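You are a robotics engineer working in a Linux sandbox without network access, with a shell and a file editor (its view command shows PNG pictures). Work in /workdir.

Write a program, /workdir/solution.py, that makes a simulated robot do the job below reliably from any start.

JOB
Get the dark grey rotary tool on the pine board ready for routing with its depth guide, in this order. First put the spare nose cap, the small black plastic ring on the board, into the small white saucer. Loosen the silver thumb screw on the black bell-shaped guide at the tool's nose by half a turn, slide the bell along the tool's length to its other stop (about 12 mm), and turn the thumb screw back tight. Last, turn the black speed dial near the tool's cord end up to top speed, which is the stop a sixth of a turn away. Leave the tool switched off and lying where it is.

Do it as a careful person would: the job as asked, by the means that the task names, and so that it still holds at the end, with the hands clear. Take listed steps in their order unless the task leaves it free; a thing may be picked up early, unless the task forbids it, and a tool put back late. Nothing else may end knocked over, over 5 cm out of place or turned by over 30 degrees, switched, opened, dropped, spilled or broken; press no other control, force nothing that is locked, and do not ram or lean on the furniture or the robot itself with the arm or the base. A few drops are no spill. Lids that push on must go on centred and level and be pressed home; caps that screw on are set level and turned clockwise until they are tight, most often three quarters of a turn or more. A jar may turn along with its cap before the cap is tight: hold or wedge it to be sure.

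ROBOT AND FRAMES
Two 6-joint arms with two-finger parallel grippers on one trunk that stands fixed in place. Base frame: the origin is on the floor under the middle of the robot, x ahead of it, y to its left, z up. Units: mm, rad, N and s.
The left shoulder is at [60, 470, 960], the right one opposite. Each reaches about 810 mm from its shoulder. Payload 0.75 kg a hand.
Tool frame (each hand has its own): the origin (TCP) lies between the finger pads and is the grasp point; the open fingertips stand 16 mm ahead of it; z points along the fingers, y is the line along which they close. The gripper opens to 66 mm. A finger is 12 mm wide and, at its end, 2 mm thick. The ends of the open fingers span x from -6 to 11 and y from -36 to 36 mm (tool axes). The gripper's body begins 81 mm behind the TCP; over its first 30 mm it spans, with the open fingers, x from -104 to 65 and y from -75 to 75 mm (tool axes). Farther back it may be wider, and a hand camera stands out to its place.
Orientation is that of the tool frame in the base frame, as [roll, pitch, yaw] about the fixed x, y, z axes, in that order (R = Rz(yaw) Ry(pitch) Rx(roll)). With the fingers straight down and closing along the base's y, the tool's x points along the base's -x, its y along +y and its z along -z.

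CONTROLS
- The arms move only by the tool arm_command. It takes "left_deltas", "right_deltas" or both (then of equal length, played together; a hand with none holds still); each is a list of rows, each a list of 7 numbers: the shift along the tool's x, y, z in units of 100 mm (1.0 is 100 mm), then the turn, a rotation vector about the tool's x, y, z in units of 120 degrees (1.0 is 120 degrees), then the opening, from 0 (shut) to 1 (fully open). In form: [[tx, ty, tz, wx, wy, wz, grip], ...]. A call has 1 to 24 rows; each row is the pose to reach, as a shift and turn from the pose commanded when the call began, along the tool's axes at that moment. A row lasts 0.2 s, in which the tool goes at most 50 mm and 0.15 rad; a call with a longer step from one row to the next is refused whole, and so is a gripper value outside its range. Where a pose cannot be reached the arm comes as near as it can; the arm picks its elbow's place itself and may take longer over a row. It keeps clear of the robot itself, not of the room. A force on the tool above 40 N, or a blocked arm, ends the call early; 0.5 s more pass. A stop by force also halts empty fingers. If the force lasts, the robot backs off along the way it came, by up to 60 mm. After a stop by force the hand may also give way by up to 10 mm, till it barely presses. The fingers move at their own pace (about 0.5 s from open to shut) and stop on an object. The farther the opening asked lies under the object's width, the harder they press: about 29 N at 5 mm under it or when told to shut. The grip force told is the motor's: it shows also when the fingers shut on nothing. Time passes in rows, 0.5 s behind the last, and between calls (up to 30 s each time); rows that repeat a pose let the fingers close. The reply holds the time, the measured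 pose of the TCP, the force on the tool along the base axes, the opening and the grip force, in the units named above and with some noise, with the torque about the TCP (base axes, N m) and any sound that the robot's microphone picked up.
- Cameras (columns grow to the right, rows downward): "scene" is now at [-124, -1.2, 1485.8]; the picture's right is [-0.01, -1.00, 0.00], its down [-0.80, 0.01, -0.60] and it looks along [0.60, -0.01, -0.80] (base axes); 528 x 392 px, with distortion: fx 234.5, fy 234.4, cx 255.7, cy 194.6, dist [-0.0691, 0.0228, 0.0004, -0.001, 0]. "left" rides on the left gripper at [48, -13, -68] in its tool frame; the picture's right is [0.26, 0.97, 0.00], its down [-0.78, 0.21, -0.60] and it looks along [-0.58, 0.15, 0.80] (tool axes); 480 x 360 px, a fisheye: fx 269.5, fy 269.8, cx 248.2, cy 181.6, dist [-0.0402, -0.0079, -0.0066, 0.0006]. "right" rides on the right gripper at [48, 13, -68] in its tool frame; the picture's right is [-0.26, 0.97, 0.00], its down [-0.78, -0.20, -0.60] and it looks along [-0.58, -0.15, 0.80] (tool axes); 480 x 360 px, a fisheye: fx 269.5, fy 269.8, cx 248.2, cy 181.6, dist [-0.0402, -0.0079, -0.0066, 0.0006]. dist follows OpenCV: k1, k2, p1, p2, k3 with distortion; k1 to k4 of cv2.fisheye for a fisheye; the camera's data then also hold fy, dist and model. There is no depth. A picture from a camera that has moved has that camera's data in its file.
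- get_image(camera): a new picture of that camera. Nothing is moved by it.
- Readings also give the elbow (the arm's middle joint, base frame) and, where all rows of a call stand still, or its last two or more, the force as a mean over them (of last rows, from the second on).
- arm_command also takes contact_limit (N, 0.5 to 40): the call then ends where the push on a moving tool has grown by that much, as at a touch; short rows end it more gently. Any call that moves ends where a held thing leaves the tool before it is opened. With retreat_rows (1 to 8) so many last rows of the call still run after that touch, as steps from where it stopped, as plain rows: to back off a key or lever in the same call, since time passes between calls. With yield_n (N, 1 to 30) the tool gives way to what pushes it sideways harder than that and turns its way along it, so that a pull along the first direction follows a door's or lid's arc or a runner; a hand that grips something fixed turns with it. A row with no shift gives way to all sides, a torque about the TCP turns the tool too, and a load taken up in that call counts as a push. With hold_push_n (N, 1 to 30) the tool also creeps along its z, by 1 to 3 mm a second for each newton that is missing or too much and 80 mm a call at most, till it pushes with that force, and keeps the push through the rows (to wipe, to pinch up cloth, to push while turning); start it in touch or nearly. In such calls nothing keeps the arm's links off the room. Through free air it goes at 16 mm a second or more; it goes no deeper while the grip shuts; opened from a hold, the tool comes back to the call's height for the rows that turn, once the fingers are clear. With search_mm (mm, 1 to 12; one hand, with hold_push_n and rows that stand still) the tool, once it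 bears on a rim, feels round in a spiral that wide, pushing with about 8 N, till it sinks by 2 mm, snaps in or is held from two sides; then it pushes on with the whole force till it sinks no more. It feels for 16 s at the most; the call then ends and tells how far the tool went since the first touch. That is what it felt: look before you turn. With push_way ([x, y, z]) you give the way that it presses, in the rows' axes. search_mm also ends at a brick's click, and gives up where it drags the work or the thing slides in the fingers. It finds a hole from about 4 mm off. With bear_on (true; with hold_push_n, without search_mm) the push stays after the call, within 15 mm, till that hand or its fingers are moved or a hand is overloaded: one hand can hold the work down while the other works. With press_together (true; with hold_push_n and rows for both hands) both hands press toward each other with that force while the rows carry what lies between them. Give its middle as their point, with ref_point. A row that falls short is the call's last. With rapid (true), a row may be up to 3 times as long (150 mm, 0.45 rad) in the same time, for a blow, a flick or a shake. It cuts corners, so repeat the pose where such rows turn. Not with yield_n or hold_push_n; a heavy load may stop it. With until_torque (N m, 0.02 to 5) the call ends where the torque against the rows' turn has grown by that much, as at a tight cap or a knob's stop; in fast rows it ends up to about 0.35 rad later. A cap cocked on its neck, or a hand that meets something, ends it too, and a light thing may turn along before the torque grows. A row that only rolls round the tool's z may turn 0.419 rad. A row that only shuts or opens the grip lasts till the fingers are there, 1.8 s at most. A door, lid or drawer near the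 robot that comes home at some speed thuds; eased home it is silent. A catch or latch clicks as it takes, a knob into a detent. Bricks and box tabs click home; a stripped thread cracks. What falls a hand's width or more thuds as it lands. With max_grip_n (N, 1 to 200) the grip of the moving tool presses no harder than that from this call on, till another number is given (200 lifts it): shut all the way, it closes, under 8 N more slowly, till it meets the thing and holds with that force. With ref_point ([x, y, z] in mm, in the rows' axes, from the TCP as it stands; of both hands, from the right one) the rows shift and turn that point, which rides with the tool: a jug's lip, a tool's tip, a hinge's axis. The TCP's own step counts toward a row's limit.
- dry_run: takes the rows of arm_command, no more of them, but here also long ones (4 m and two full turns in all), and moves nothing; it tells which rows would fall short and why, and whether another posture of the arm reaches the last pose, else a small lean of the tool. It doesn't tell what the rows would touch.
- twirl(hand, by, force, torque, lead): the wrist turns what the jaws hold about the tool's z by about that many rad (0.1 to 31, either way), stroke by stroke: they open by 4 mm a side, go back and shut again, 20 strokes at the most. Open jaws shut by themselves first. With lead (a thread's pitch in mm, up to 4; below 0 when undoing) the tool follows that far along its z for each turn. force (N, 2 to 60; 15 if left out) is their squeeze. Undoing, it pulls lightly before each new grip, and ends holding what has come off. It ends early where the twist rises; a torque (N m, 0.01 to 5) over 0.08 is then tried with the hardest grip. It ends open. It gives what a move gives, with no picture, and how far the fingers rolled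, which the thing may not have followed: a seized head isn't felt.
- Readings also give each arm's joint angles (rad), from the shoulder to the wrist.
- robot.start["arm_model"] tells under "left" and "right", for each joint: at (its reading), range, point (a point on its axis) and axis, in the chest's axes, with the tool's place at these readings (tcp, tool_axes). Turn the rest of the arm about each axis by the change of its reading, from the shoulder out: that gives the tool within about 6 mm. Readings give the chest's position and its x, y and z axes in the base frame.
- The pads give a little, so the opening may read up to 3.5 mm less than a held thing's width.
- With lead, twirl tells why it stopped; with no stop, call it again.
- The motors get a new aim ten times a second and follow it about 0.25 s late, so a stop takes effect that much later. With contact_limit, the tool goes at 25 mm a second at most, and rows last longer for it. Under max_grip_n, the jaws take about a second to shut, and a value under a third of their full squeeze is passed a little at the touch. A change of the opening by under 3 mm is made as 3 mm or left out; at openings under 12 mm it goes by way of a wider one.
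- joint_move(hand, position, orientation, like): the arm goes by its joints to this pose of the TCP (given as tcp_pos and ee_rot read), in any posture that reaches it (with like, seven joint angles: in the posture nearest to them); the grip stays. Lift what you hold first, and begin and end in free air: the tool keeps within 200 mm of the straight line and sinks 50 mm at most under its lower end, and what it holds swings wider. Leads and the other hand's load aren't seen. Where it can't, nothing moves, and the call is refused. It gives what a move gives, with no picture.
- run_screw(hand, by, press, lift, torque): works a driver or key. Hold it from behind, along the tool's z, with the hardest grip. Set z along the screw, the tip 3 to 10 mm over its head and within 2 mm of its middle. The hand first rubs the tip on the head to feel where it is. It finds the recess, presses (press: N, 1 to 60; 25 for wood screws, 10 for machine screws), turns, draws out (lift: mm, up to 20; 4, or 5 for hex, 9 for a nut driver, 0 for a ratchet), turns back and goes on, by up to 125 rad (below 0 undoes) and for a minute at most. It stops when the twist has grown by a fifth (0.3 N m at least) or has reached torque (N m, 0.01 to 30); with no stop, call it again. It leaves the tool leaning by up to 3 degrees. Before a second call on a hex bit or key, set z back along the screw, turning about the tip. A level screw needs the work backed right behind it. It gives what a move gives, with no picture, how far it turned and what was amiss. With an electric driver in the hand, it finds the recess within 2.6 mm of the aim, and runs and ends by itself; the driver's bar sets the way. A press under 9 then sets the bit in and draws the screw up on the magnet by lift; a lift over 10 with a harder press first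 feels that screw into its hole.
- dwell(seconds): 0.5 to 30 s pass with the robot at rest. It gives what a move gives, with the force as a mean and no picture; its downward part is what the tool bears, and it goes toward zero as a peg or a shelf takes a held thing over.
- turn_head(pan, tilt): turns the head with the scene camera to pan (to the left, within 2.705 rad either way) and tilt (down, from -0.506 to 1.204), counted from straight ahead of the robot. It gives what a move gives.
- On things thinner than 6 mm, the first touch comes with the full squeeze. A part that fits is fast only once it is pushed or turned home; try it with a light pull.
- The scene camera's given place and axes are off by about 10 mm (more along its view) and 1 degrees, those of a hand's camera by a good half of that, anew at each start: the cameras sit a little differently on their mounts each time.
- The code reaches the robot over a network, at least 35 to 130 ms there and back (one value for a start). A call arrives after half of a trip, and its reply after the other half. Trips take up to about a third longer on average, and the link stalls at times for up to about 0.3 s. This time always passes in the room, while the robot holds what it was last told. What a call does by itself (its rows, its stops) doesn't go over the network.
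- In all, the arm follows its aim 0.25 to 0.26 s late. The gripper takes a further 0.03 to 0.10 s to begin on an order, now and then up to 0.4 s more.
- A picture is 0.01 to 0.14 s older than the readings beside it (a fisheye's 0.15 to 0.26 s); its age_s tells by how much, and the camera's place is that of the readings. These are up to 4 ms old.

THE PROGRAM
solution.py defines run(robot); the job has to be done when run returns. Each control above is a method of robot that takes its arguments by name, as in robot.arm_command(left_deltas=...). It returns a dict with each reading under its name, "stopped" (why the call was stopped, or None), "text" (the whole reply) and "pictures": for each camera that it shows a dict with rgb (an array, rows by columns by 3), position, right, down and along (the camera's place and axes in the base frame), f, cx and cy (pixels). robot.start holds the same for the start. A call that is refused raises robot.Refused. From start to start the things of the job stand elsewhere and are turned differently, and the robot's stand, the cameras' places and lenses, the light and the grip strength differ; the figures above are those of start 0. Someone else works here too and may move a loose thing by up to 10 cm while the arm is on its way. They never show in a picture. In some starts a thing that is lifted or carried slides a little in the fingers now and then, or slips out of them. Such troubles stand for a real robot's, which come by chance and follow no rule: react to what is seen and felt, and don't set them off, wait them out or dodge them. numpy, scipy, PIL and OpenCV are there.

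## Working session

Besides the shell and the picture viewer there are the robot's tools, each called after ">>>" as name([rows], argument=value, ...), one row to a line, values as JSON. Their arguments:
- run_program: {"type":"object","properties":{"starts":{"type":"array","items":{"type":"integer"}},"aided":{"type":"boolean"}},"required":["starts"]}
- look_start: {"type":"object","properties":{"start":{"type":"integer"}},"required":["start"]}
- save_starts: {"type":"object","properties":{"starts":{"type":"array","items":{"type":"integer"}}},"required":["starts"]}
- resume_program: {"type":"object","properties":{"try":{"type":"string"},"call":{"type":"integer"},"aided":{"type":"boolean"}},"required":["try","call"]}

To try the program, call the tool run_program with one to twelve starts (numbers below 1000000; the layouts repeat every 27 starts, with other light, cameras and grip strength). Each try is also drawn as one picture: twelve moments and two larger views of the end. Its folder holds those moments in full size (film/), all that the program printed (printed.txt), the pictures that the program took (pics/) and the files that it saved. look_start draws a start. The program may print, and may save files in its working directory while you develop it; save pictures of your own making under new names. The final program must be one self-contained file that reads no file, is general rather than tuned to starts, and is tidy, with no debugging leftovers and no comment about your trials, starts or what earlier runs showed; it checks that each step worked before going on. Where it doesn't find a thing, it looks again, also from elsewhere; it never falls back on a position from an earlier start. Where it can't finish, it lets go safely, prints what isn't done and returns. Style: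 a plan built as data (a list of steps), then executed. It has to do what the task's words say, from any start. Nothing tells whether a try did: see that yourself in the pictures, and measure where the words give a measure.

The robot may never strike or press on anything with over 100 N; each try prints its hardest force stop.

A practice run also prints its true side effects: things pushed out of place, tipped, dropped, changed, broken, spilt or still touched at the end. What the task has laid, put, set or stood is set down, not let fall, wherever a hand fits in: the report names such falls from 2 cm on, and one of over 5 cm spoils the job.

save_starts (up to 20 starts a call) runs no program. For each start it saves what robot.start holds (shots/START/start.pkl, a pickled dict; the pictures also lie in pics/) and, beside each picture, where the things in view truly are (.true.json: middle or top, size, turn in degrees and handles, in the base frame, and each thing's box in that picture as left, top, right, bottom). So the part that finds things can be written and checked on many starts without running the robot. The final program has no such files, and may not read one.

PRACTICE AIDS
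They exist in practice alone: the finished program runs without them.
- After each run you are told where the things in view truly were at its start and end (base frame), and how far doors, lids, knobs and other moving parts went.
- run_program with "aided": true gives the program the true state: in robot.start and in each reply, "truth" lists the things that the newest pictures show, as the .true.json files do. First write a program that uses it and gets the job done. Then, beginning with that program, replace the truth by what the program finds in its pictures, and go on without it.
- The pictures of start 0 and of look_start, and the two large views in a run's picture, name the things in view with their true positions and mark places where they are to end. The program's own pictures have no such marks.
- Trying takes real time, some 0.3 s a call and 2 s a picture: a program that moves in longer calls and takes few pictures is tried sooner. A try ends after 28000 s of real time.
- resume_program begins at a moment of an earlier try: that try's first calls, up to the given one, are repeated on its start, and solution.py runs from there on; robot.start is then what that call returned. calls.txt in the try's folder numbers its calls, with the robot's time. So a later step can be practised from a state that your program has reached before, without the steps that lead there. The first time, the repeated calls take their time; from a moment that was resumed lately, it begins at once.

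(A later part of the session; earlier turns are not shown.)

View /workdir/v/a.png

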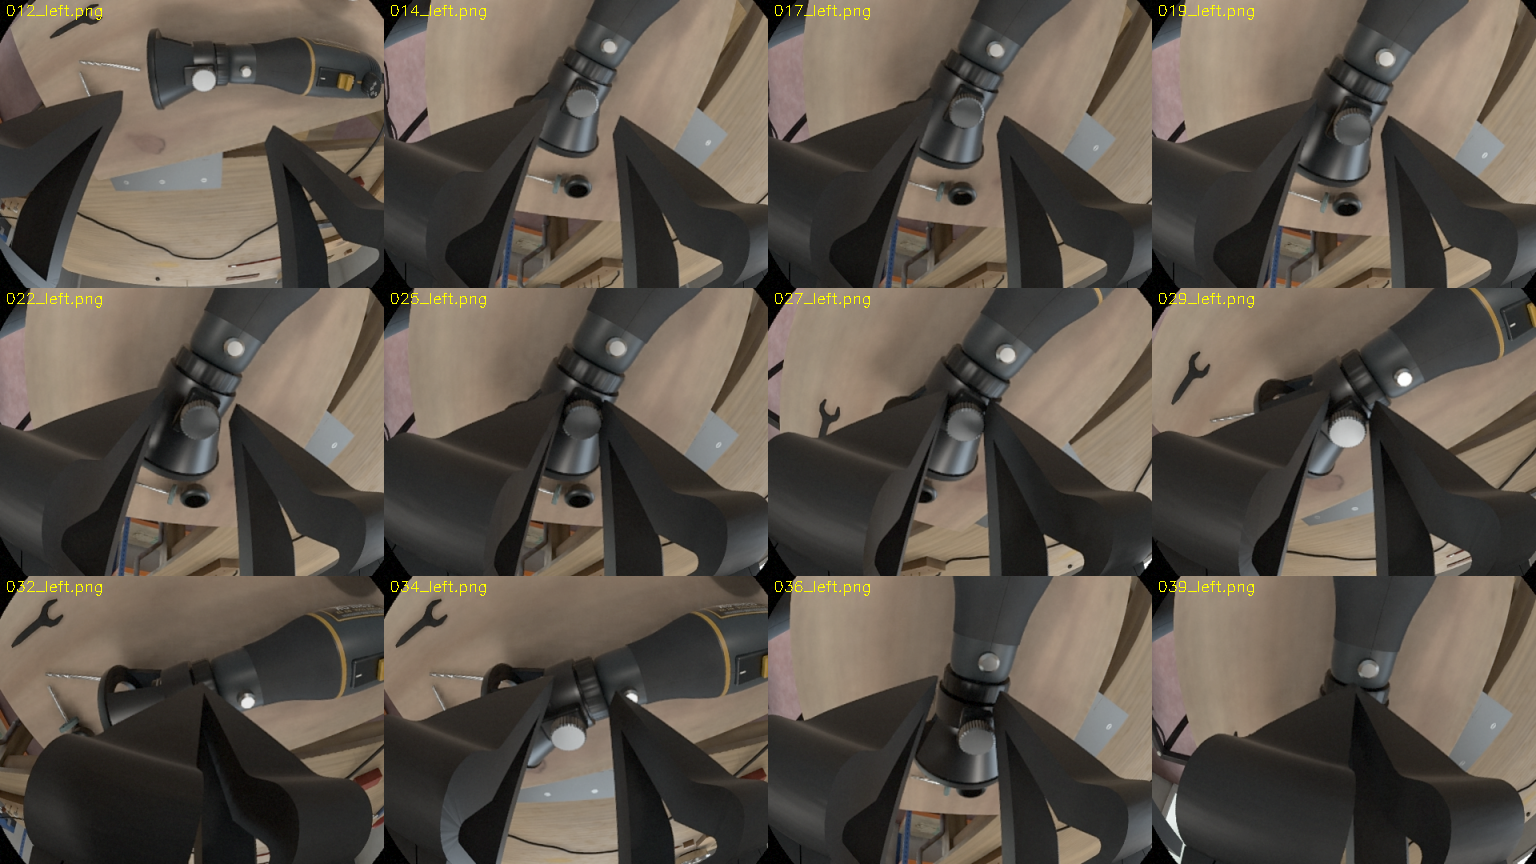

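```bash
cd /workdir && ls && cat geo.py vis.py hand.py
```

```text
an2.py
arm.py
base.py
build.py
cam.py
crop.py
dev.py
e1.py
e2.py
e3.py
e4.py
fingfit.py
geo.py
hand.py
kin.py
mont.py
pics
rig.py
runs
shapes.py
shots
solution.py
start0
t.py
tab.py
toolG.pkl
toolfit.py
v
vis.py
import cv2
import numpy as np
from scipy.spatial.transform import Rotation

UP = np.array([0.0, 0.0, 1.0])


def unit(v):
    v = np.asarray(v, float)
    return v / (np.linalg.norm(v, axis=-1, keepdims=True) + 1e-12)


def turn(vector):
    """Rotation matrix of a rotation vector."""
    return cv2.Rodrigues(np.asarray(vector, float))[0]


def turn_vector(matrix):
    return Rotation.from_matrix(matrix).as_rotvec()


def frame(axes=np.eye(3), origin=(0, 0, 0)):
    """A 4 x 4 pose."""
    pose = np.eye(4)
    pose[:3, :3], pose[:3, 3] = axes, origin
    return pose


def invert(pose):
    return frame(pose[:3, :3].T, -pose[:3, :3].T @ pose[:3, 3])


def carry(pose, points):
    """Points given in a pose's frame, in the frame that the pose is given in."""
    return np.asarray(points, float) @ pose[:3, :3].T + pose[:3, 3]


def nudge(x):
    """The pose of a shift x[:3] and a turn x[3:6]."""
    return frame(turn(x[3:6]), x[:3])


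def wrap(angle):
    return (angle + np.pi) % (2 * np.pi) - np.pi
from geo import *


class Picture:
    """A camera picture with its lens model and the camera's pose as it is read."""

    def __init__(self, data, rgb=None):
        self.rgb = np.asarray(data["rgb"] if rgb is None else rgb, np.float32)
        self.focal = np.array([data["f"], data["fy"]])
        self.centre = np.array([data["cx"], data["cy"]])
        self.dist = np.asarray(data["dist"], float)
        self.fisheye = data["model"] == "fisheye"
        axes = Rotation.from_matrix(np.c_[data["right"], data["down"], data["along"]])
        self.pose = frame(axes.as_matrix(), data["position"])
        self.size = np.array(self.rgb.shape[1::-1])
        smooth = cv2.GaussianBlur(self.rgb, (0, 0), 0.7)
        self.red, self.blue, self.grey = smooth[..., 0].copy(), smooth[..., 2].copy(), smooth.mean(2)
        self.warmth = (smooth[..., 0] - smooth[..., 2]) / (self.grey + 20)

    def project(self, points):
        """Pixels of points given in the camera's frame."""
        xy, depth, k = points[..., :2], points[..., 2:], self.dist
        if self.fisheye:
            radius = np.linalg.norm(xy, axis=-1, keepdims=True) + 1e-9
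            angle = np.minimum(np.arctan2(radius, depth), 1.35)
            flat = xy / radius * angle * np.polyval([k[3], k[2], k[1], k[0], 1], angle ** 2)
        else:
            flat = xy / np.maximum(depth, 1.0)
            r2 = np.minimum((flat ** 2).sum(-1, keepdims=True), 4.0)
            skew = np.array([k[3], k[2]])
            flat = flat * (np.polyval([k[4], k[1], k[0], 1], r2) + 2 * (flat @ skew)[..., None]) + r2 * skew
        return flat * self.focal + self.centre

    def shows(self, pixels, margin=4):
        inside = ((pixels > margin) & (pixels < self.size - 1 - margin)).all(-1)
        if self.fisheye:
            inside &= np.linalg.norm(pixels - self.centre, axis=-1) < 262 - margin
        return inside

    @staticmethod
    def sample(image, pixels):
        grid = pixels.reshape(len(pixels), -1, 2).astype(np.float32)
        values = cv2.remap(image, grid, None, cv2.INTER_LINEAR, borderMode=cv2.BORDER_REPLICATE)
        return values.reshape(pixels.shape[:-1] + image.shape[2:])


DARK, BRIGHT, EITHER, ORANGE, STRIPE = range(5)


class Outline:
    """Points on a thing's edges: where they are, the edge's way, and what is inside it."""

    def __init__(self):
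        self.parts = []

    def add(self, name, kind, points, ways, seen=True):
        count = len(points)
        self.parts.append((points, np.broadcast_to(ways, points.shape), np.full(count, kind),
                           np.full(count, name, object), np.broadcast_to(seen, count)))

    def line(self, name, kind, a, b, count, seen=True):
        a, b = np.array(a, float), np.array(b, float)
        self.add(name, kind, a + (b - a) * (np.arange(count)[:, None] + 0.5) / count, unit(b - a), seen)

    def circle(self, name, kind, centre, radius, count, seen=True):
        """A level circle, seen from above."""
        angle = np.arange(count) * 2 * np.pi / count
        out = np.c_[np.cos(angle), np.sin(angle), 0 * angle]
        self.add(name, kind, np.asarray(centre) + radius * out, np.cross(UP, out), seen)

    def close(self):
        self.points, self.ways, self.kinds, self.names, self.seen = map(np.concatenate, zip(*self.parts))
        return self

    def in_sight(self):
        return self.seen


def in_picture(picture, view, outline):
    """Pixels and outward normals of an outline; the inside lies left of the edge's way."""
    pixels = picture.project(carry(view, outline.points))
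    way = unit(picture.project(carry(view, outline.points + 0.1 * outline.ways)) - pixels)
    return pixels, np.c_[-way[:, 1], way[:, 0]]


def edge_response(picture, spots, normals, kind):
    normal = normals[:, None]
    along = normal[..., ::-1] * [1, -1]

    def at(image, offset):
        return sum(picture.sample(image, spots + offset * normal + s * along) for s in (-1.2, 1.2)) / 2

    def step(image):
        return 4 * (at(image, 1.0) - at(image, -1.0)) / ((at(image, 3.0) + at(image, -3.0)) / 2 + 20)

    if kind == DARK:
        return step(picture.red)
    if kind == BRIGHT:
        return -step(picture.blue)
    if kind == EITHER:
        return abs(step(picture.grey))
    if kind == ORANGE:
        return 4 * (at(picture.warmth, -1.5) - at(picture.warmth, 1.5))
    return 2 * (2 * at(picture.warmth, 0) - at(picture.warmth, -4) - at(picture.warmth, 4))


def edge_strength(picture, spots, normals, kinds):
    """How well each spot (points x candidates x 2) looks like its kind of edge; about 1 is clear."""
    strength = np.zeros(spots.shape[:2])
    for kind in set(kinds):
        chosen = kinds == kind
        strength[chosen] = edge_response(picture, spots[chosen], normals[chosen], kind)
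    return np.maximum(strength, 0)


def find_edges(picture, pixels, normals, kinds, reach):
    """Offset along each normal of the best edge near it, and that edge's strength."""
    offsets = np.arange(-1.5 * reach - 1, 1.5 * reach + 1.01, 0.5)
    strength = edge_strength(picture, pixels[:, None] + offsets[:, None] * normals[:, None], normals, kinds)
    before, here, after = strength[:, :-2], strength[:, 1:-1], strength[:, 2:]
    peaks = np.tanh(here) * (here >= before) * (here > after)
    best = (peaks * np.exp(-0.5 * (offsets[1:-1] / reach) ** 2)).argmax(1)
    rows = np.arange(len(best))
    a, b, c = before[rows, best], here[rows, best], after[rows, best]
    fine = np.clip(0.25 * (a - c) / np.minimum(a - 2 * b + c, -1e-6), -0.25, 0.25)
    return offsets[best + 1] + fine, peaks[rows, best]


class Fit:
    """A model's parameters, moved till its outline lies on the edges of a picture.

    model(x) gives the thing's pose in the camera's frame and its outline.
    spread tells how far each parameter is expected to lie from its guess.
    """

    def __init__(self, picture, model, guess, spread, hidden=None):
        self.picture, self.model, self.hidden = picture, model, hidden
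        self.guess, self.spread = np.array(guess, float), np.array(spread, float)
        self.x = self.guess.copy()

    def look(self):
        view, self.outline = self.model(self.x)
        self.pixels, self.normals = in_picture(self.picture, view, self.outline)
        self.used = self.outline.in_sight() & self.picture.shows(self.pixels)
        if self.hidden is not None:
            self.used &= Picture.sample(self.hidden, self.pixels) == 0
        return self.used.sum() >= 8

    def slopes(self):
        """Pixels of shift per spread of each parameter: points x 2 x parameters."""
        columns = []
        for step in np.diag(self.spread * 0.01):
            view, outline = self.model(self.x + step)
            columns.append((self.picture.project(carry(view, outline.points)) - self.pixels)[self.used] / 0.01)
        return np.stack(columns, -1)

    def search(self, steps):
        """Tries steps of the first three parameters and takes the one that meets most edges."""
        if self.look():
            shifts = self.slopes()[..., :3] @ (steps / self.spread[:3]).T
            spots = self.pixels[self.used][:, None] + shifts.transpose(0, 2, 1)
            strength = edge_strength(self.picture, spots, self.normals[self.used], self.outline.kinds[self.used])
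            self.x[:3] += steps[np.tanh(strength).mean(0).argmax()]
        return self

    def refine(self, reaches=(6, 4, 3, 2, 2, 1.5)):
        self.met = None
        for reach in reaches:
            if not self.look():
                return self
            normals = self.normals[self.used]
            offsets, strength = find_edges(self.picture, self.pixels[self.used], normals,
                                           self.outline.kinds[self.used], reach)
            slopes = np.einsum("ni,nip->np", normals, self.slopes())
            prior = (self.guess - self.x) / self.spread
            step = np.zeros(len(prior))
            for _ in range(4):
                miss = offsets - slopes @ step
                weight = strength ** 2 / (1 + (2.5 * miss / reach) ** 2) ** 2
                weighted = slopes.T * weight
                step = np.linalg.solve(weighted @ slopes + np.eye(len(prior)), weighted @ offsets + prior)
            self.x += step * self.spread
        self.miss, self.weight, self.names = miss, weight, self.outline.names[self.used]
        self.met = (abs(miss) < 1.3) & (strength > 0.2)
        return self

    def share(self, *names):
        """The share of the named edges' visible points that were met in the picture."""
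        if self.met is None:
            return 0.0
        chosen = np.isin(self.names, names) if names else np.ones(len(self.met), bool)
        return self.met[chosen].sum() / max(chosen.sum(), 6)


def grid(*axes):
    return np.stack(np.meshgrid(*axes, indexing="ij"), -1).reshape(-1, len(axes))
from vis import *

FINGER_TIP = 15.7


def nominal_mount(side):
    """The hand camera's pose in the tool frame, as it is built."""
    s = 1 if side == "left" else -1
    axes = np.array([[0.2569 * s, 0.9664, 0], [-0.7757, 0.2061 * s, -0.5965], [-0.5764, 0.1533 * s, 0.8027]])
    return frame(Rotation.from_matrix(axes.T).as_matrix(), [48, -13 * s, -68])


def finger_corners(gap, s):
    """The outline of one finger as the hand camera sees it, round its end."""
    return np.array([[19.2, 21.6, -34], [9, 1.25, FINGER_TIP], [9, -0.25, FINGER_TIP],
                     [-1, -0.25, FINGER_TIP], [-21.6, 5.15, -44]]) * [1, s, 1] + [0, s * gap / 2, 0]


def finger_outline(gap):
    outline = Outline()
    for s in (-1, 1):
        corners = finger_corners(gap, s)
        for name, first, count in (("side", 0, 25), ("tip", 2, 12), ("side", 3, 25)):
            a, b = corners[[first, first + 1]][::s]
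            margin = 1.5 * unit(b - a)
            outline.line(name, DARK, a + margin, b - margin, count)
    return outline.close()


def fit_mount(picture, side, gap):
    outline = finger_outline(gap)
    fit = Fit(picture, lambda x: (invert(nominal_mount(side) @ nudge(x)), outline),
              np.zeros(6), [3.5, 3.5, 6, 0.007, 0.007, 0.007])
    across = np.arange(-12, 12.1, 1.0)
    fit.search(grid(across, across, np.arange(-18, 18.1, 2.0))).refine()
    return nominal_mount(side) @ nudge(fit.x), fit
```

```bash
cd /workdir && cat shapes.py arm.py dev.py e4.py
```

```text
from hand import *

# The rotary tool's own frame: x along its axis toward the nose, z toward the side with the
# controls, the origin on the axis under the thumb screw when the bell is at its rear stop.
NOSE = np.array([1.0, 0.0, 0.0])
BODY = np.array([[-182, 11.0], [-178, 17.8], [-172, 21.7], [-162, 24.1], [-150, 24.8], [-135, 25.3],
                 [-105, 25.4], [-90, 24.9], [-80, 24.4], [-70, 22.8], [-60, 19.6], [-50, 17.3], [-39, 16.1]])
NECK = np.array([[-37, 15.3], [-19, 15.3], [-18, 16.8], [-8, 16.8], [5, 14.0]])
BELL = np.array([[-7, 18.7], [8, 18.7], [29.9, 28.8], [30, 31.5], [33.9, 31.5]])
BELL_TRAVEL = 12.0
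SCREW_RADIUS, SCREW_FOOT, SCREW_TOP = 7.4, 27.4, 32.7
DIAL_X, DIAL_RADIUS, DIAL_FOOT, DIAL_TOP = -146.0, 10.5, 24.5, 34.7
AXIS_HEIGHT, AXIS_SLOPE = 30.0, 0.03


def inside_tool(points, slide):
    x, y, z = np.moveaxis(points, -1, 0)
    body = np.interp(x, *np.r_[[[-210, 4], [-183, 7]], BODY, NECK].T, left=0, right=0)
    inside = np.hypot(y, z) < np.maximum(body, np.interp(x - slide, *BELL.T, left=0, right=0))
    for centre, radius, top in ((slide, SCREW_RADIUS, SCREW_TOP), (DIAL_X, DIAL_RADIUS, DIAL_TOP)):
        inside |= (np.hypot(x - centre, y) < radius) & (z > 0) & (z < top)
    return inside


def add_contour(outline, name, kind, eye, points, ways, outward):
    """Adds edge points, with their ways turned so that the inside is opposite to outward."""
    flip = (np.cross(ways, eye - points) * outward).sum(1, keepdims=True) < 0
    outline.add(name, kind, points, np.where(flip, -ways, ways))


def add_flanks(outline, name, eye, profile, count):
    """The two sides, as seen from the eye, of a body turned about the x axis."""
    share = (np.arange(count)[:, None, None] + 0.5) / count
    run = np.diff(profile, axis=0)
    x, radius = (profile[:-1] + share * run).reshape(-1, 2).T
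    slope = np.tile(run[:, 1] / run[:, 0], count)
    half = np.arccos(np.clip((radius - slope * (x - eye[0])) / np.hypot(*eye[1:]), -1, 1))
    for angle in np.arctan2(eye[2], eye[1]) + np.array([-half, half]):
        out = np.c_[0 * x, np.cos(angle), np.sin(angle)]
        add_contour(outline, name, DARK, eye, x[:, None] * NOSE + radius[:, None] * out,
                    unit(NOSE + slope[:, None] * out), out)


def add_rectangle(outline, name, kind, front, back, half, height):
    corners = [(front, half, height), (back, half, height), (back, -half, height), (front, -half, height)]
    for k in range(4):
        outline.line(name, kind, corners[k - 1], corners[k], 5)


def tool_outline(eye, slide):
    """The rotary tool's edges as seen from a point in its own frame."""
    outline = Outline()
    add_flanks(outline, "body", eye, BODY, 3)
    add_flanks(outline, "body", eye, NECK[:2], 5)
    add_flanks(outline, "body", eye, NECK[2:4], 2)
    add_flanks(outline, "bell", eye, BELL[:2] + [slide, 0], 5)
    angle = np.arange(40) * 2 * np.pi / 40
    out = np.c_[0 * angle, np.cos(angle), np.sin(angle)]
    for x, radius in BELL[3:]:
        add_contour(outline, "bell", DARK, eye, (x + slide) * NOSE + radius * out, np.cross(NOSE, out), out)
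    contours = sum(len(part[0]) for part in outline.parts)
    outline.add("stripe", STRIPE, -80.2 * NOSE + 25 * out, np.cross(NOSE, out), out @ unit(eye * [0, 1, 1]) > 0.5)
    outline.line("stripe", STRIPE, (-129.5, 0, 24.7), (-133.5, 0, 24.7), 4)
    outline.circle("screw", BRIGHT, [slide, 0, SCREW_TOP], SCREW_RADIUS, 32)
    outline.circle("screw", EITHER, [slide, 0, SCREW_FOOT], SCREW_RADIUS, 24)
    outline.circle("button", BRIGHT, [-29.8, 0, 20.1], 3.5, 12)
    outline.circle("dial", EITHER, [DIAL_X, 0, DIAL_TOP], DIAL_RADIUS, 32)
    outline.circle("dial", DARK, [DIAL_X, 0, DIAL_FOOT], DIAL_RADIUS, 24)
    add_rectangle(outline, "switch", ORANGE, -103.9, -120.1, 6.8, 27.7)
    add_rectangle(outline, "boss", EITHER, slide + 12.7, slide - 6.6, 6.5, 23.7)
    outline.close()

    def in_sight():
        sight = unit(eye - outline.points)
        spots = outline.points + 0.7 * unit(np.cross(outline.ways, sight))
        spots[contours:] = outline.points[contours:] + 0.3 * UP
        steps = np.r_[-np.arange(1, 60, 2.5), np.arange(2, 60, 2.5)]
        blocked = inside_tool(spots[:, None] + steps[:, None] * sight[:, None], slide)
        blocked[contours:, steps < 0] = False
        return outline.seen & ~blocked.any(1)

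    outline.in_sight = in_sight
    return outline


def finger_mask(picture, mount, gap):
    """The part of a hand camera's picture that its own fingers cover."""
    mask = np.zeros(picture.grey.shape, np.uint8)
    for s in (-1, 1):
        c = finger_corners(gap, s)
        c[0], c[4] = c[1] + 1.45 * (c[0] - c[1]), c[3] + 1.6 * (c[4] - c[3])
        edge = np.concatenate([np.linspace(a, b, 12) for a, b in zip(c, c[1:])])
        pixels = picture.project(carry(invert(mount), edge))
        border = [[pixels[-1, 0], 900], [2000 * s, 900], [2000 * s, pixels[0, 1]]]
        cv2.fillPoly(mask, [np.int32(np.r_[pixels, border])], 1)
    return cv2.dilate(mask, np.ones((9, 9), np.uint8))


def shifted_view(view, pivot, x):
    """A thing's pose in the camera's frame, turned by x[3:6] about a point of it and shifted by x[:3]."""
    return frame(origin=x[:3]) @ view @ frame(turn(x[3:6]), pivot) @ frame(origin=-pivot)


def fit_tool(picture, view, slide, pivot, hidden, doubt, slide_doubt=0.01):
    """Fits the rotary tool, guessed to within doubt (mm) at pivot, to a picture."""
    pivot = np.asarray(pivot, float)

    def model(x):
        moved = shifted_view(view, pivot, x)
        return moved, tool_outline(invert(moved)[:3, 3], x[6])

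    fit = Fit(picture, model, [0] * 6 + [slide], [doubt] * 3 + [0.005 * doubt] * 3 + [slide_doubt], hidden)
    across = np.linspace(-2 * doubt, 2 * doubt, int(3 * doubt) | 1)
    fit.search(grid(across, across, [-doubt, 0, doubt]))
    return fit.refine((12, 8, 6, 4, 3, 2, 1.5) if doubt > 4 else (5, 3, 2, 1.5))
from shapes import *

JOINTS = [0, 1, 3, 4, 5, 6]
ROW_TURN = np.radians(120)
FULL_GAP = 66.0
STRAIGHTEST_ELBOW = 0.36


class Trouble(Exception):
    """A step could not be done."""


class Chain:
    """One arm's kinematics, from the model that the robot gives."""

    def __init__(self, start, side):
        model = start["arm_model"][side]
        chest = frame(Rotation.from_matrix(np.array(start["chest axes"]).T).as_matrix(), start["chest position"])
        self.home, self.limits = np.array(model["at"])[JOINTS], np.array(model["range"])[JOINTS]
        self.limits = self.limits + [0.06, -0.06]
        self.limits[2, 0] = STRAIGHTEST_ELBOW
        self.points = carry(chest, np.array(model["point"])[JOINTS])
        self.axes = unit(np.array(model["axis"])[JOINTS]) @ chest[:3, :3].T
        self.tool = chest @ frame(Rotation.from_matrix(np.array(model["tool_axes"]).T).as_matrix(), model["tcp"])
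        self.shoulder = self.points[1]

    def solve(self, q):
        """The tool's pose at these joint angles, and its Jacobian."""
        pose, axes, points = np.eye(4), [], []
        for axis, point, angle in zip(self.axes, self.points, q - self.home):
            axes.append(pose[:3, :3] @ axis)
            points.append(carry(pose, point))
            rotation = turn(axis * angle)
            pose = pose @ frame(rotation, point - rotation @ point)
        pose = pose @ self.tool
        return pose, np.r_[np.cross(axes, pose[:3, 3] - points).T, np.transpose(axes)]

    def pose(self, q):
        return self.solve(q)[0]

    def joints(self, pose, q, bounded=True):
        """Joint angles near q for a pose, and by how much (mm) they miss it."""
        q, scale = np.array(q, float), np.array([1, 1, 1, 200, 200, 200.0])
        for _ in range(40):
            now, jacobian = self.solve(q)
            miss = np.r_[pose[:3, 3] - now[:3, 3], turn_vector(pose[:3, :3] @ now[:3, :3].T)] * scale
            if np.linalg.norm(miss) < 0.01:
                break
            jacobian = jacobian * scale[:, None]
            step = np.linalg.solve(jacobian.T @ jacobian + 4 * np.eye(6), jacobian.T @ miss)
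            q += step * min(1, 0.3 / abs(step).max())
            if bounded:
                q = np.clip(q, *self.limits.T)
        return q, np.linalg.norm(miss)

    def bearing(self, point):
        """The compass direction from the shoulder to a point."""
        return np.arctan2(point[1] - self.shoulder[1], point[0] - self.shoulder[0])

    def reach(self, pose):
        """Joint angles for a pose with the elbow up, or None where it is out of reach."""
        swing = wrap(self.bearing(pose[:3, 3]) - self.bearing(self.tool[:3, 3])) * self.axes[0, 2]
        q = np.array([self.home[0] + swing, 0.7, 0.9, 0, 1.3, 0])
        rest = self.pose(q)[:3, :3].T @ pose[:3, :3]
        q[5] = np.arctan2(rest[1, 0] - rest[0, 1], rest[0, 0] + rest[1, 1]) * np.sign(self.axes[5] @ self.tool[:3, 2])
        q, miss = self.joints(pose, q)
        return q if miss < 0.5 else None


def hand_axes(facing, lean=0.0, toward=0.0):
    """Fingers down and the camera looking toward facing; then the fingers leaned toward a direction."""
    upright = turn(facing * UP) @ np.diag([-1.0, 1, -1])
    return turn(lean * np.array([np.sin(toward), -np.cos(toward), 0])) @ upright


def hand_at(axes, point, own=(0, 0, FINGER_TIP)):
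    """The hand's pose that puts one of its own points, by default between the fingertips, at a place."""
    return frame(axes, np.asarray(point) - axes @ own)


class Arm:
    """One arm, steered by its joints so that their sag and friction can be allowed for."""

    def __init__(self, rig, side):
        self.rig, self.side = rig, side
        self.chain = Chain(rig.robot.start, side)
        self.mount = nominal_mount(side)
        self.opening = 1.0
        self.aim = None
        self.learned = np.zeros((2, 6))

    def reading(self, name):
        return self.rig.state[f"{self.side}_{name}"]

    @property
    def gap(self):
        return self.reading("finger_gap")

    @property
    def pose(self):
        return frame(Rotation.from_euler("xyz", self.reading("ee_rot")).as_matrix(), self.reading("tcp_pos"))

    @property
    def q(self):
        return self.chain.joints(self.pose, np.array(self.reading("joint angles"))[JOINTS], False)[0]

    def lag(self, q, way):
        """How far the aim has to lead each joint while it turns the given way (-1 to 1)."""
        load = np.linalg.norm((carry(self.chain.pose(q), [0, 0, -150]) - self.chain.shoulder)[:2]) / 540
        sag = np.array([0, -0.027 * load, -0.009, 0, 0, 0])
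        friction = np.array([0.003, 0.016 * load, 0.008, 0.003, 0.004, 0.005])
        return sag + way * friction + (1 - way) / 2 * self.learned[0] + (1 + way) / 2 * self.learned[1]

    def take_over(self):
        """Gives the arm an absolute aim where it stands, so that the aim is known from here on."""
        q = self.q
        self.aim = q + self.lag(q, 0)
        pose = self.chain.pose(self.aim)
        self.rig.call("joint_move", hand=self.side, position=pose[:3, 3].tolist(),
                      orientation=Rotation.from_matrix(pose[:3, :3]).as_euler("xyz").tolist(),
                      like=list(self.reading("joint angles")))

    def play(self, aims, **options):
        """Sends joint aims as rows; tells why the robot stopped, if it did."""
        for first in range(0, len(aims), 24):
            batch, base = aims[first:first + 24], invert(self.chain.pose(self.aim))
            steps = [base @ self.chain.pose(aim) for aim in batch]
            rows = [[*(step[:3, 3] / 100).tolist(), *(turn_vector(step[:3, :3]) / ROW_TURN).tolist(),
                     float(self.opening)] for step in steps]
            stopped = self.rig.call("arm_command", **{f"{self.side}_deltas": rows}, **options)["stopped"]
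            self.aim = batch[-1].copy()
            if stopped:
                return stopped
        return None

    def follow(self, path, rest=1, **options):
        """Leads the joints along a path of joint angles that begins where they stand."""
        path, aims, way = np.array(path), [], np.zeros(6)
        for before, q in zip(path, path[1:]):
            way = np.where(abs(q - before) > 3e-4, np.sign(q - before), way)
            aims.append(q + self.lag(q, way))
        stopped = self.play(aims + aims[-1:] * rest, **options)
        if not stopped:
            self.rig.trace(self, path, way)
            surprise = np.clip(path[-1] - self.q, -0.012, 0.012)
            moved = (path[-1] - path[max(len(path) - 5, 0)]) * way > 0.012
            for row, sign in enumerate((-1, 1)):
                self.learned[row] += 0.35 * surprise * (moved & (way == sign))
        return stopped

    def line(self, goal, pace):
        """Joint angles along a straight way of the fingertips to the goal's joint angles."""
        start = self.q
        tips = [carry(self.chain.pose(q), [0, 0, FINGER_TIP]) for q in (start, goal)]
        twist = abs(goal - start)
        count = int(np.ceil(max(np.linalg.norm(tips[1] - tips[0]) / pace,
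                                (twist[5] + twist[0] + twist[3] + abs((goal - start)[[1, 2, 4]].sum())) / 0.11, 2)))
        path = [start]
        for share in np.arange(1, count + 1) / count:
            q = start + share * (goal - start)
            wanted = hand_at(self.chain.pose(q)[:3, :3], tips[0] + share * (tips[1] - tips[0]))
            path.append(self.chain.joints(wanted, q)[0])
        return path

    def move(self, pose, pace=22.0, rest=1, **options):
        goal = self.chain.reach(pose)
        if goal is None:
            raise Trouble(f"the {self.side} hand cannot reach {np.round(pose[:3, 3])}")
        return self.follow(self.line(goal, pace), rest, **options)

    def grip(self, gap, rest=2, **options):
        self.opening = gap / FULL_GAP
        return self.play([self.aim] * rest, **options)

    def roll(self, angle, pace=0.1, rest=1, **options):
        """Turns the hand about its fingers alone; a positive angle is anticlockwise from behind it."""
        step = np.zeros(6)
        step[5] = -angle * np.sign(self.chain.axes[5] @ self.chain.tool[:3, 2])
        count = int(np.ceil(abs(angle) / pace))
        aims = [self.aim + step * k / count for k in range(1, count + 1)]
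        return self.play(aims + aims[-1:] * rest, **options)

    def trim(self, own, place):
        """Brings a point of the hand level with a place by the three joints that move most finely."""
        q, fine = self.q, [0, 3, 4]
        pose, jacobian = self.chain.solve(q)
        lever = pose[:3, :3] @ own
        slopes = (jacobian[:3] + np.cross(jacobian[3:].T, lever).T)[:2, fine] * [0.3, 1, 1]
        step = np.zeros(6)
        step[fine] = np.linalg.pinv(slopes) @ (place - carry(pose, own))[:2] * [0.3, 1, 1]
        step[abs(step) < 0.0012] = 0
        aim = np.where(step != 0, q + step + self.lag(q, np.sign(step)), self.aim)
        return self.play([(self.aim + aim) / 2, aim, aim])

    def look(self):
        data = self.rig.robot.get_image(camera=self.side)["pictures"][self.side]
        self.rig.keep(self, data)
        picture = Picture(data)
        picture.pose = self.pose @ self.mount
        picture.hidden = finger_mask(picture, self.mount, self.gap)
        return picture
from arm import *
import pickle
np.set_printoptions(precision=2,suppress=True,linewidth=200)
class Rig:
    def __init__(self, robot):
        self.robot, self.state = robot, robot.start
        self.left, self.right = Arm(self, "left"), Arm(self, "right")
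        self.pics=[]; self.lags=[]; self.T={}
        self.note(robot.start)
    def note(self,r):
        for t in r.get('truth',[]): self.T[t['name']]=t
    def call(self, name, **arguments):
        self.state = getattr(self.robot, name)(**arguments)
        if self.state['stopped']: print('   STOPPED',self.state['stopped'])
        for k in self.state:
            if 'sound' in k or 'hear' in k: print('   ',k,self.state[k])
        self.note(self.state)
        return self.state
    def trace(self,arm,path,way): self.lags.append((arm.side,path,way,arm.aim.copy(),arm.q))
    def keep(self,arm,data): self.pics.append((arm.side,dict(data),arm.pose,arm.mount,arm.gap))
    def save(self): pickle.dump((self.pics,self.lags),open('log.pkl','wb'))
    def tr(self,tag=''):
        self.call('dwell',seconds=0.5) if 0 else None
        g=lambda n,k:self.T.get(n,{}).get(k)
        print(tag,'t',self.state['time_s'],'| screw',g('depth guide thumb screw','now'),g('depth guide thumb screw','centre'),g('depth guide thumb screw','axis'),'bell',g('depth guide bell','now'),'dial',g('rotary tool speed dial','now'),'tool',g('rotary tool','centre'),g('rotary tool','yaw'))
def true_tool(rig):
    c=np.array(rig.T['rotary tool']['centre']); a=np.radians(rig.T['rotary tool']['yaw']+90)
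    R=turn(a*UP)@turn([0,-AXIS_SLOPE,0]); return frame(R,c+R@[110,0,0])
from dev import *
def run(robot):
    rig=Rig(robot)
    try: go(rig)
    finally: rig.save()
def go(rig):
    L,R=rig.left,rig.right
    L.take_over(); R.take_over()
    R.move(hand_at(hand_axes(0),[300,-450,1020]))
    T=true_tool(rig); S=carry(T,[0,0,30]); b=L.chain.bearing(S)
    def lean_for(p,own=(0,0,FINGER_TIP)):
        for a in np.radians(np.arange(0,60,1.)):
            H=hand_at(hand_axes(b,a,b),p+12*np.array([np.cos(b),np.sin(b),0]),own)
            if L.chain.reach(H) is not None: return a
    P=[]
    for off in([-20,60,110],[-20,30,80],[0,0,50]):
        p=S+off; a=lean_for(p); L.move(hand_at(hand_axes(b+0.5,a,b),p),rest=2); P.append(L.look())
    pic=Picture(rig.pics[-1][1],np.max([p.rgb for p in P],0)); L.mount,f=fit_mount(pic,'left',L.gap); print('mount',f.x,f.share())
    st=dict(T=T,slide=0.)
    def see(doubt,sd=0.01):
        p=L.look(); f=fit_tool(p,invert(p.pose)@st['T'],st['slide'],[0,0,30],p.hidden,doubt,sd)
        st['T']=p.pose@f.model(f.x)[0]; st['slide']=f.x[6]
        k=carry(invert(L.pose)@st['T'],[st['slide'],0,30])
        print('  see x',f.x[:3],np.degrees(f.x[3:6]),'slide %.1f share %.2f %.2f'%(f.x[6],f.share(),f.share('screw')),'knob in hand',k,'gap',L.gap)
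    see(8)
    own=np.array([2.5,0,FINGER_TIP-3.7]); a=lean_for(S+[0,0,12],own); print('lean',np.degrees(a))
    knob=lambda: carry(st['T'],[st['slide'],0,30])
    def approach(roll):
        ax=hand_axes(b,a,b)@turn([0,0,-roll])
        L.opening=30/66
        L.move(hand_at(ax,knob()-ax[:,2]*22,own),rest=2); see(6)
        L.move(hand_at(ax,knob()-ax[:,2]*10,own),pace=4,rest=2); see(3)
        for k in range(5):
            L.move(hand_at(ax,knob(),own),pace=2,rest=1)
            e=carry(L.pose,own)-knob(); print('   land',e)
            if abs(e[2])<1.3: break
            L.move(hand_at(ax,knob()-ax[:,2]*10,own),pace=5)
        see(3)
        for k in range(3):
            e=carry(L.pose,own)-knob(); print('   trim',e)
            if np.hypot(*e[:2])<0.8: break
            L.trim(own,knob())
        see(3)
    def stroke(ang,force):
        L.grip(0,rest=3,max_grip_n=force); see(3); rig.tr('gripped'); print('   gripf',L.reading('grasp_force'),L.reading('moment'))
        for k in range(3):
            L.roll(ang/3); print('   M',L.reading('moment'),L.gap,'lag5 %.3f'%(L.aim-L.q)[5]); see(3); rig.tr('turned')
        L.grip(26); see(3); rig.tr('open'); L.roll(-ang); see(3)
    approach(-0.52)
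    for k in range(4): stroke(1.05,15)
    L.grip(0,rest=3,max_grip_n=25)
    for k in range(4):
        H=L.pose; H[:3,3]+=st['T'][:3,0]*4; L.move(H,pace=1.5); see(4,2); rig.tr('pull')
    L.grip(30); see(3,1); rig.tr('open')
```

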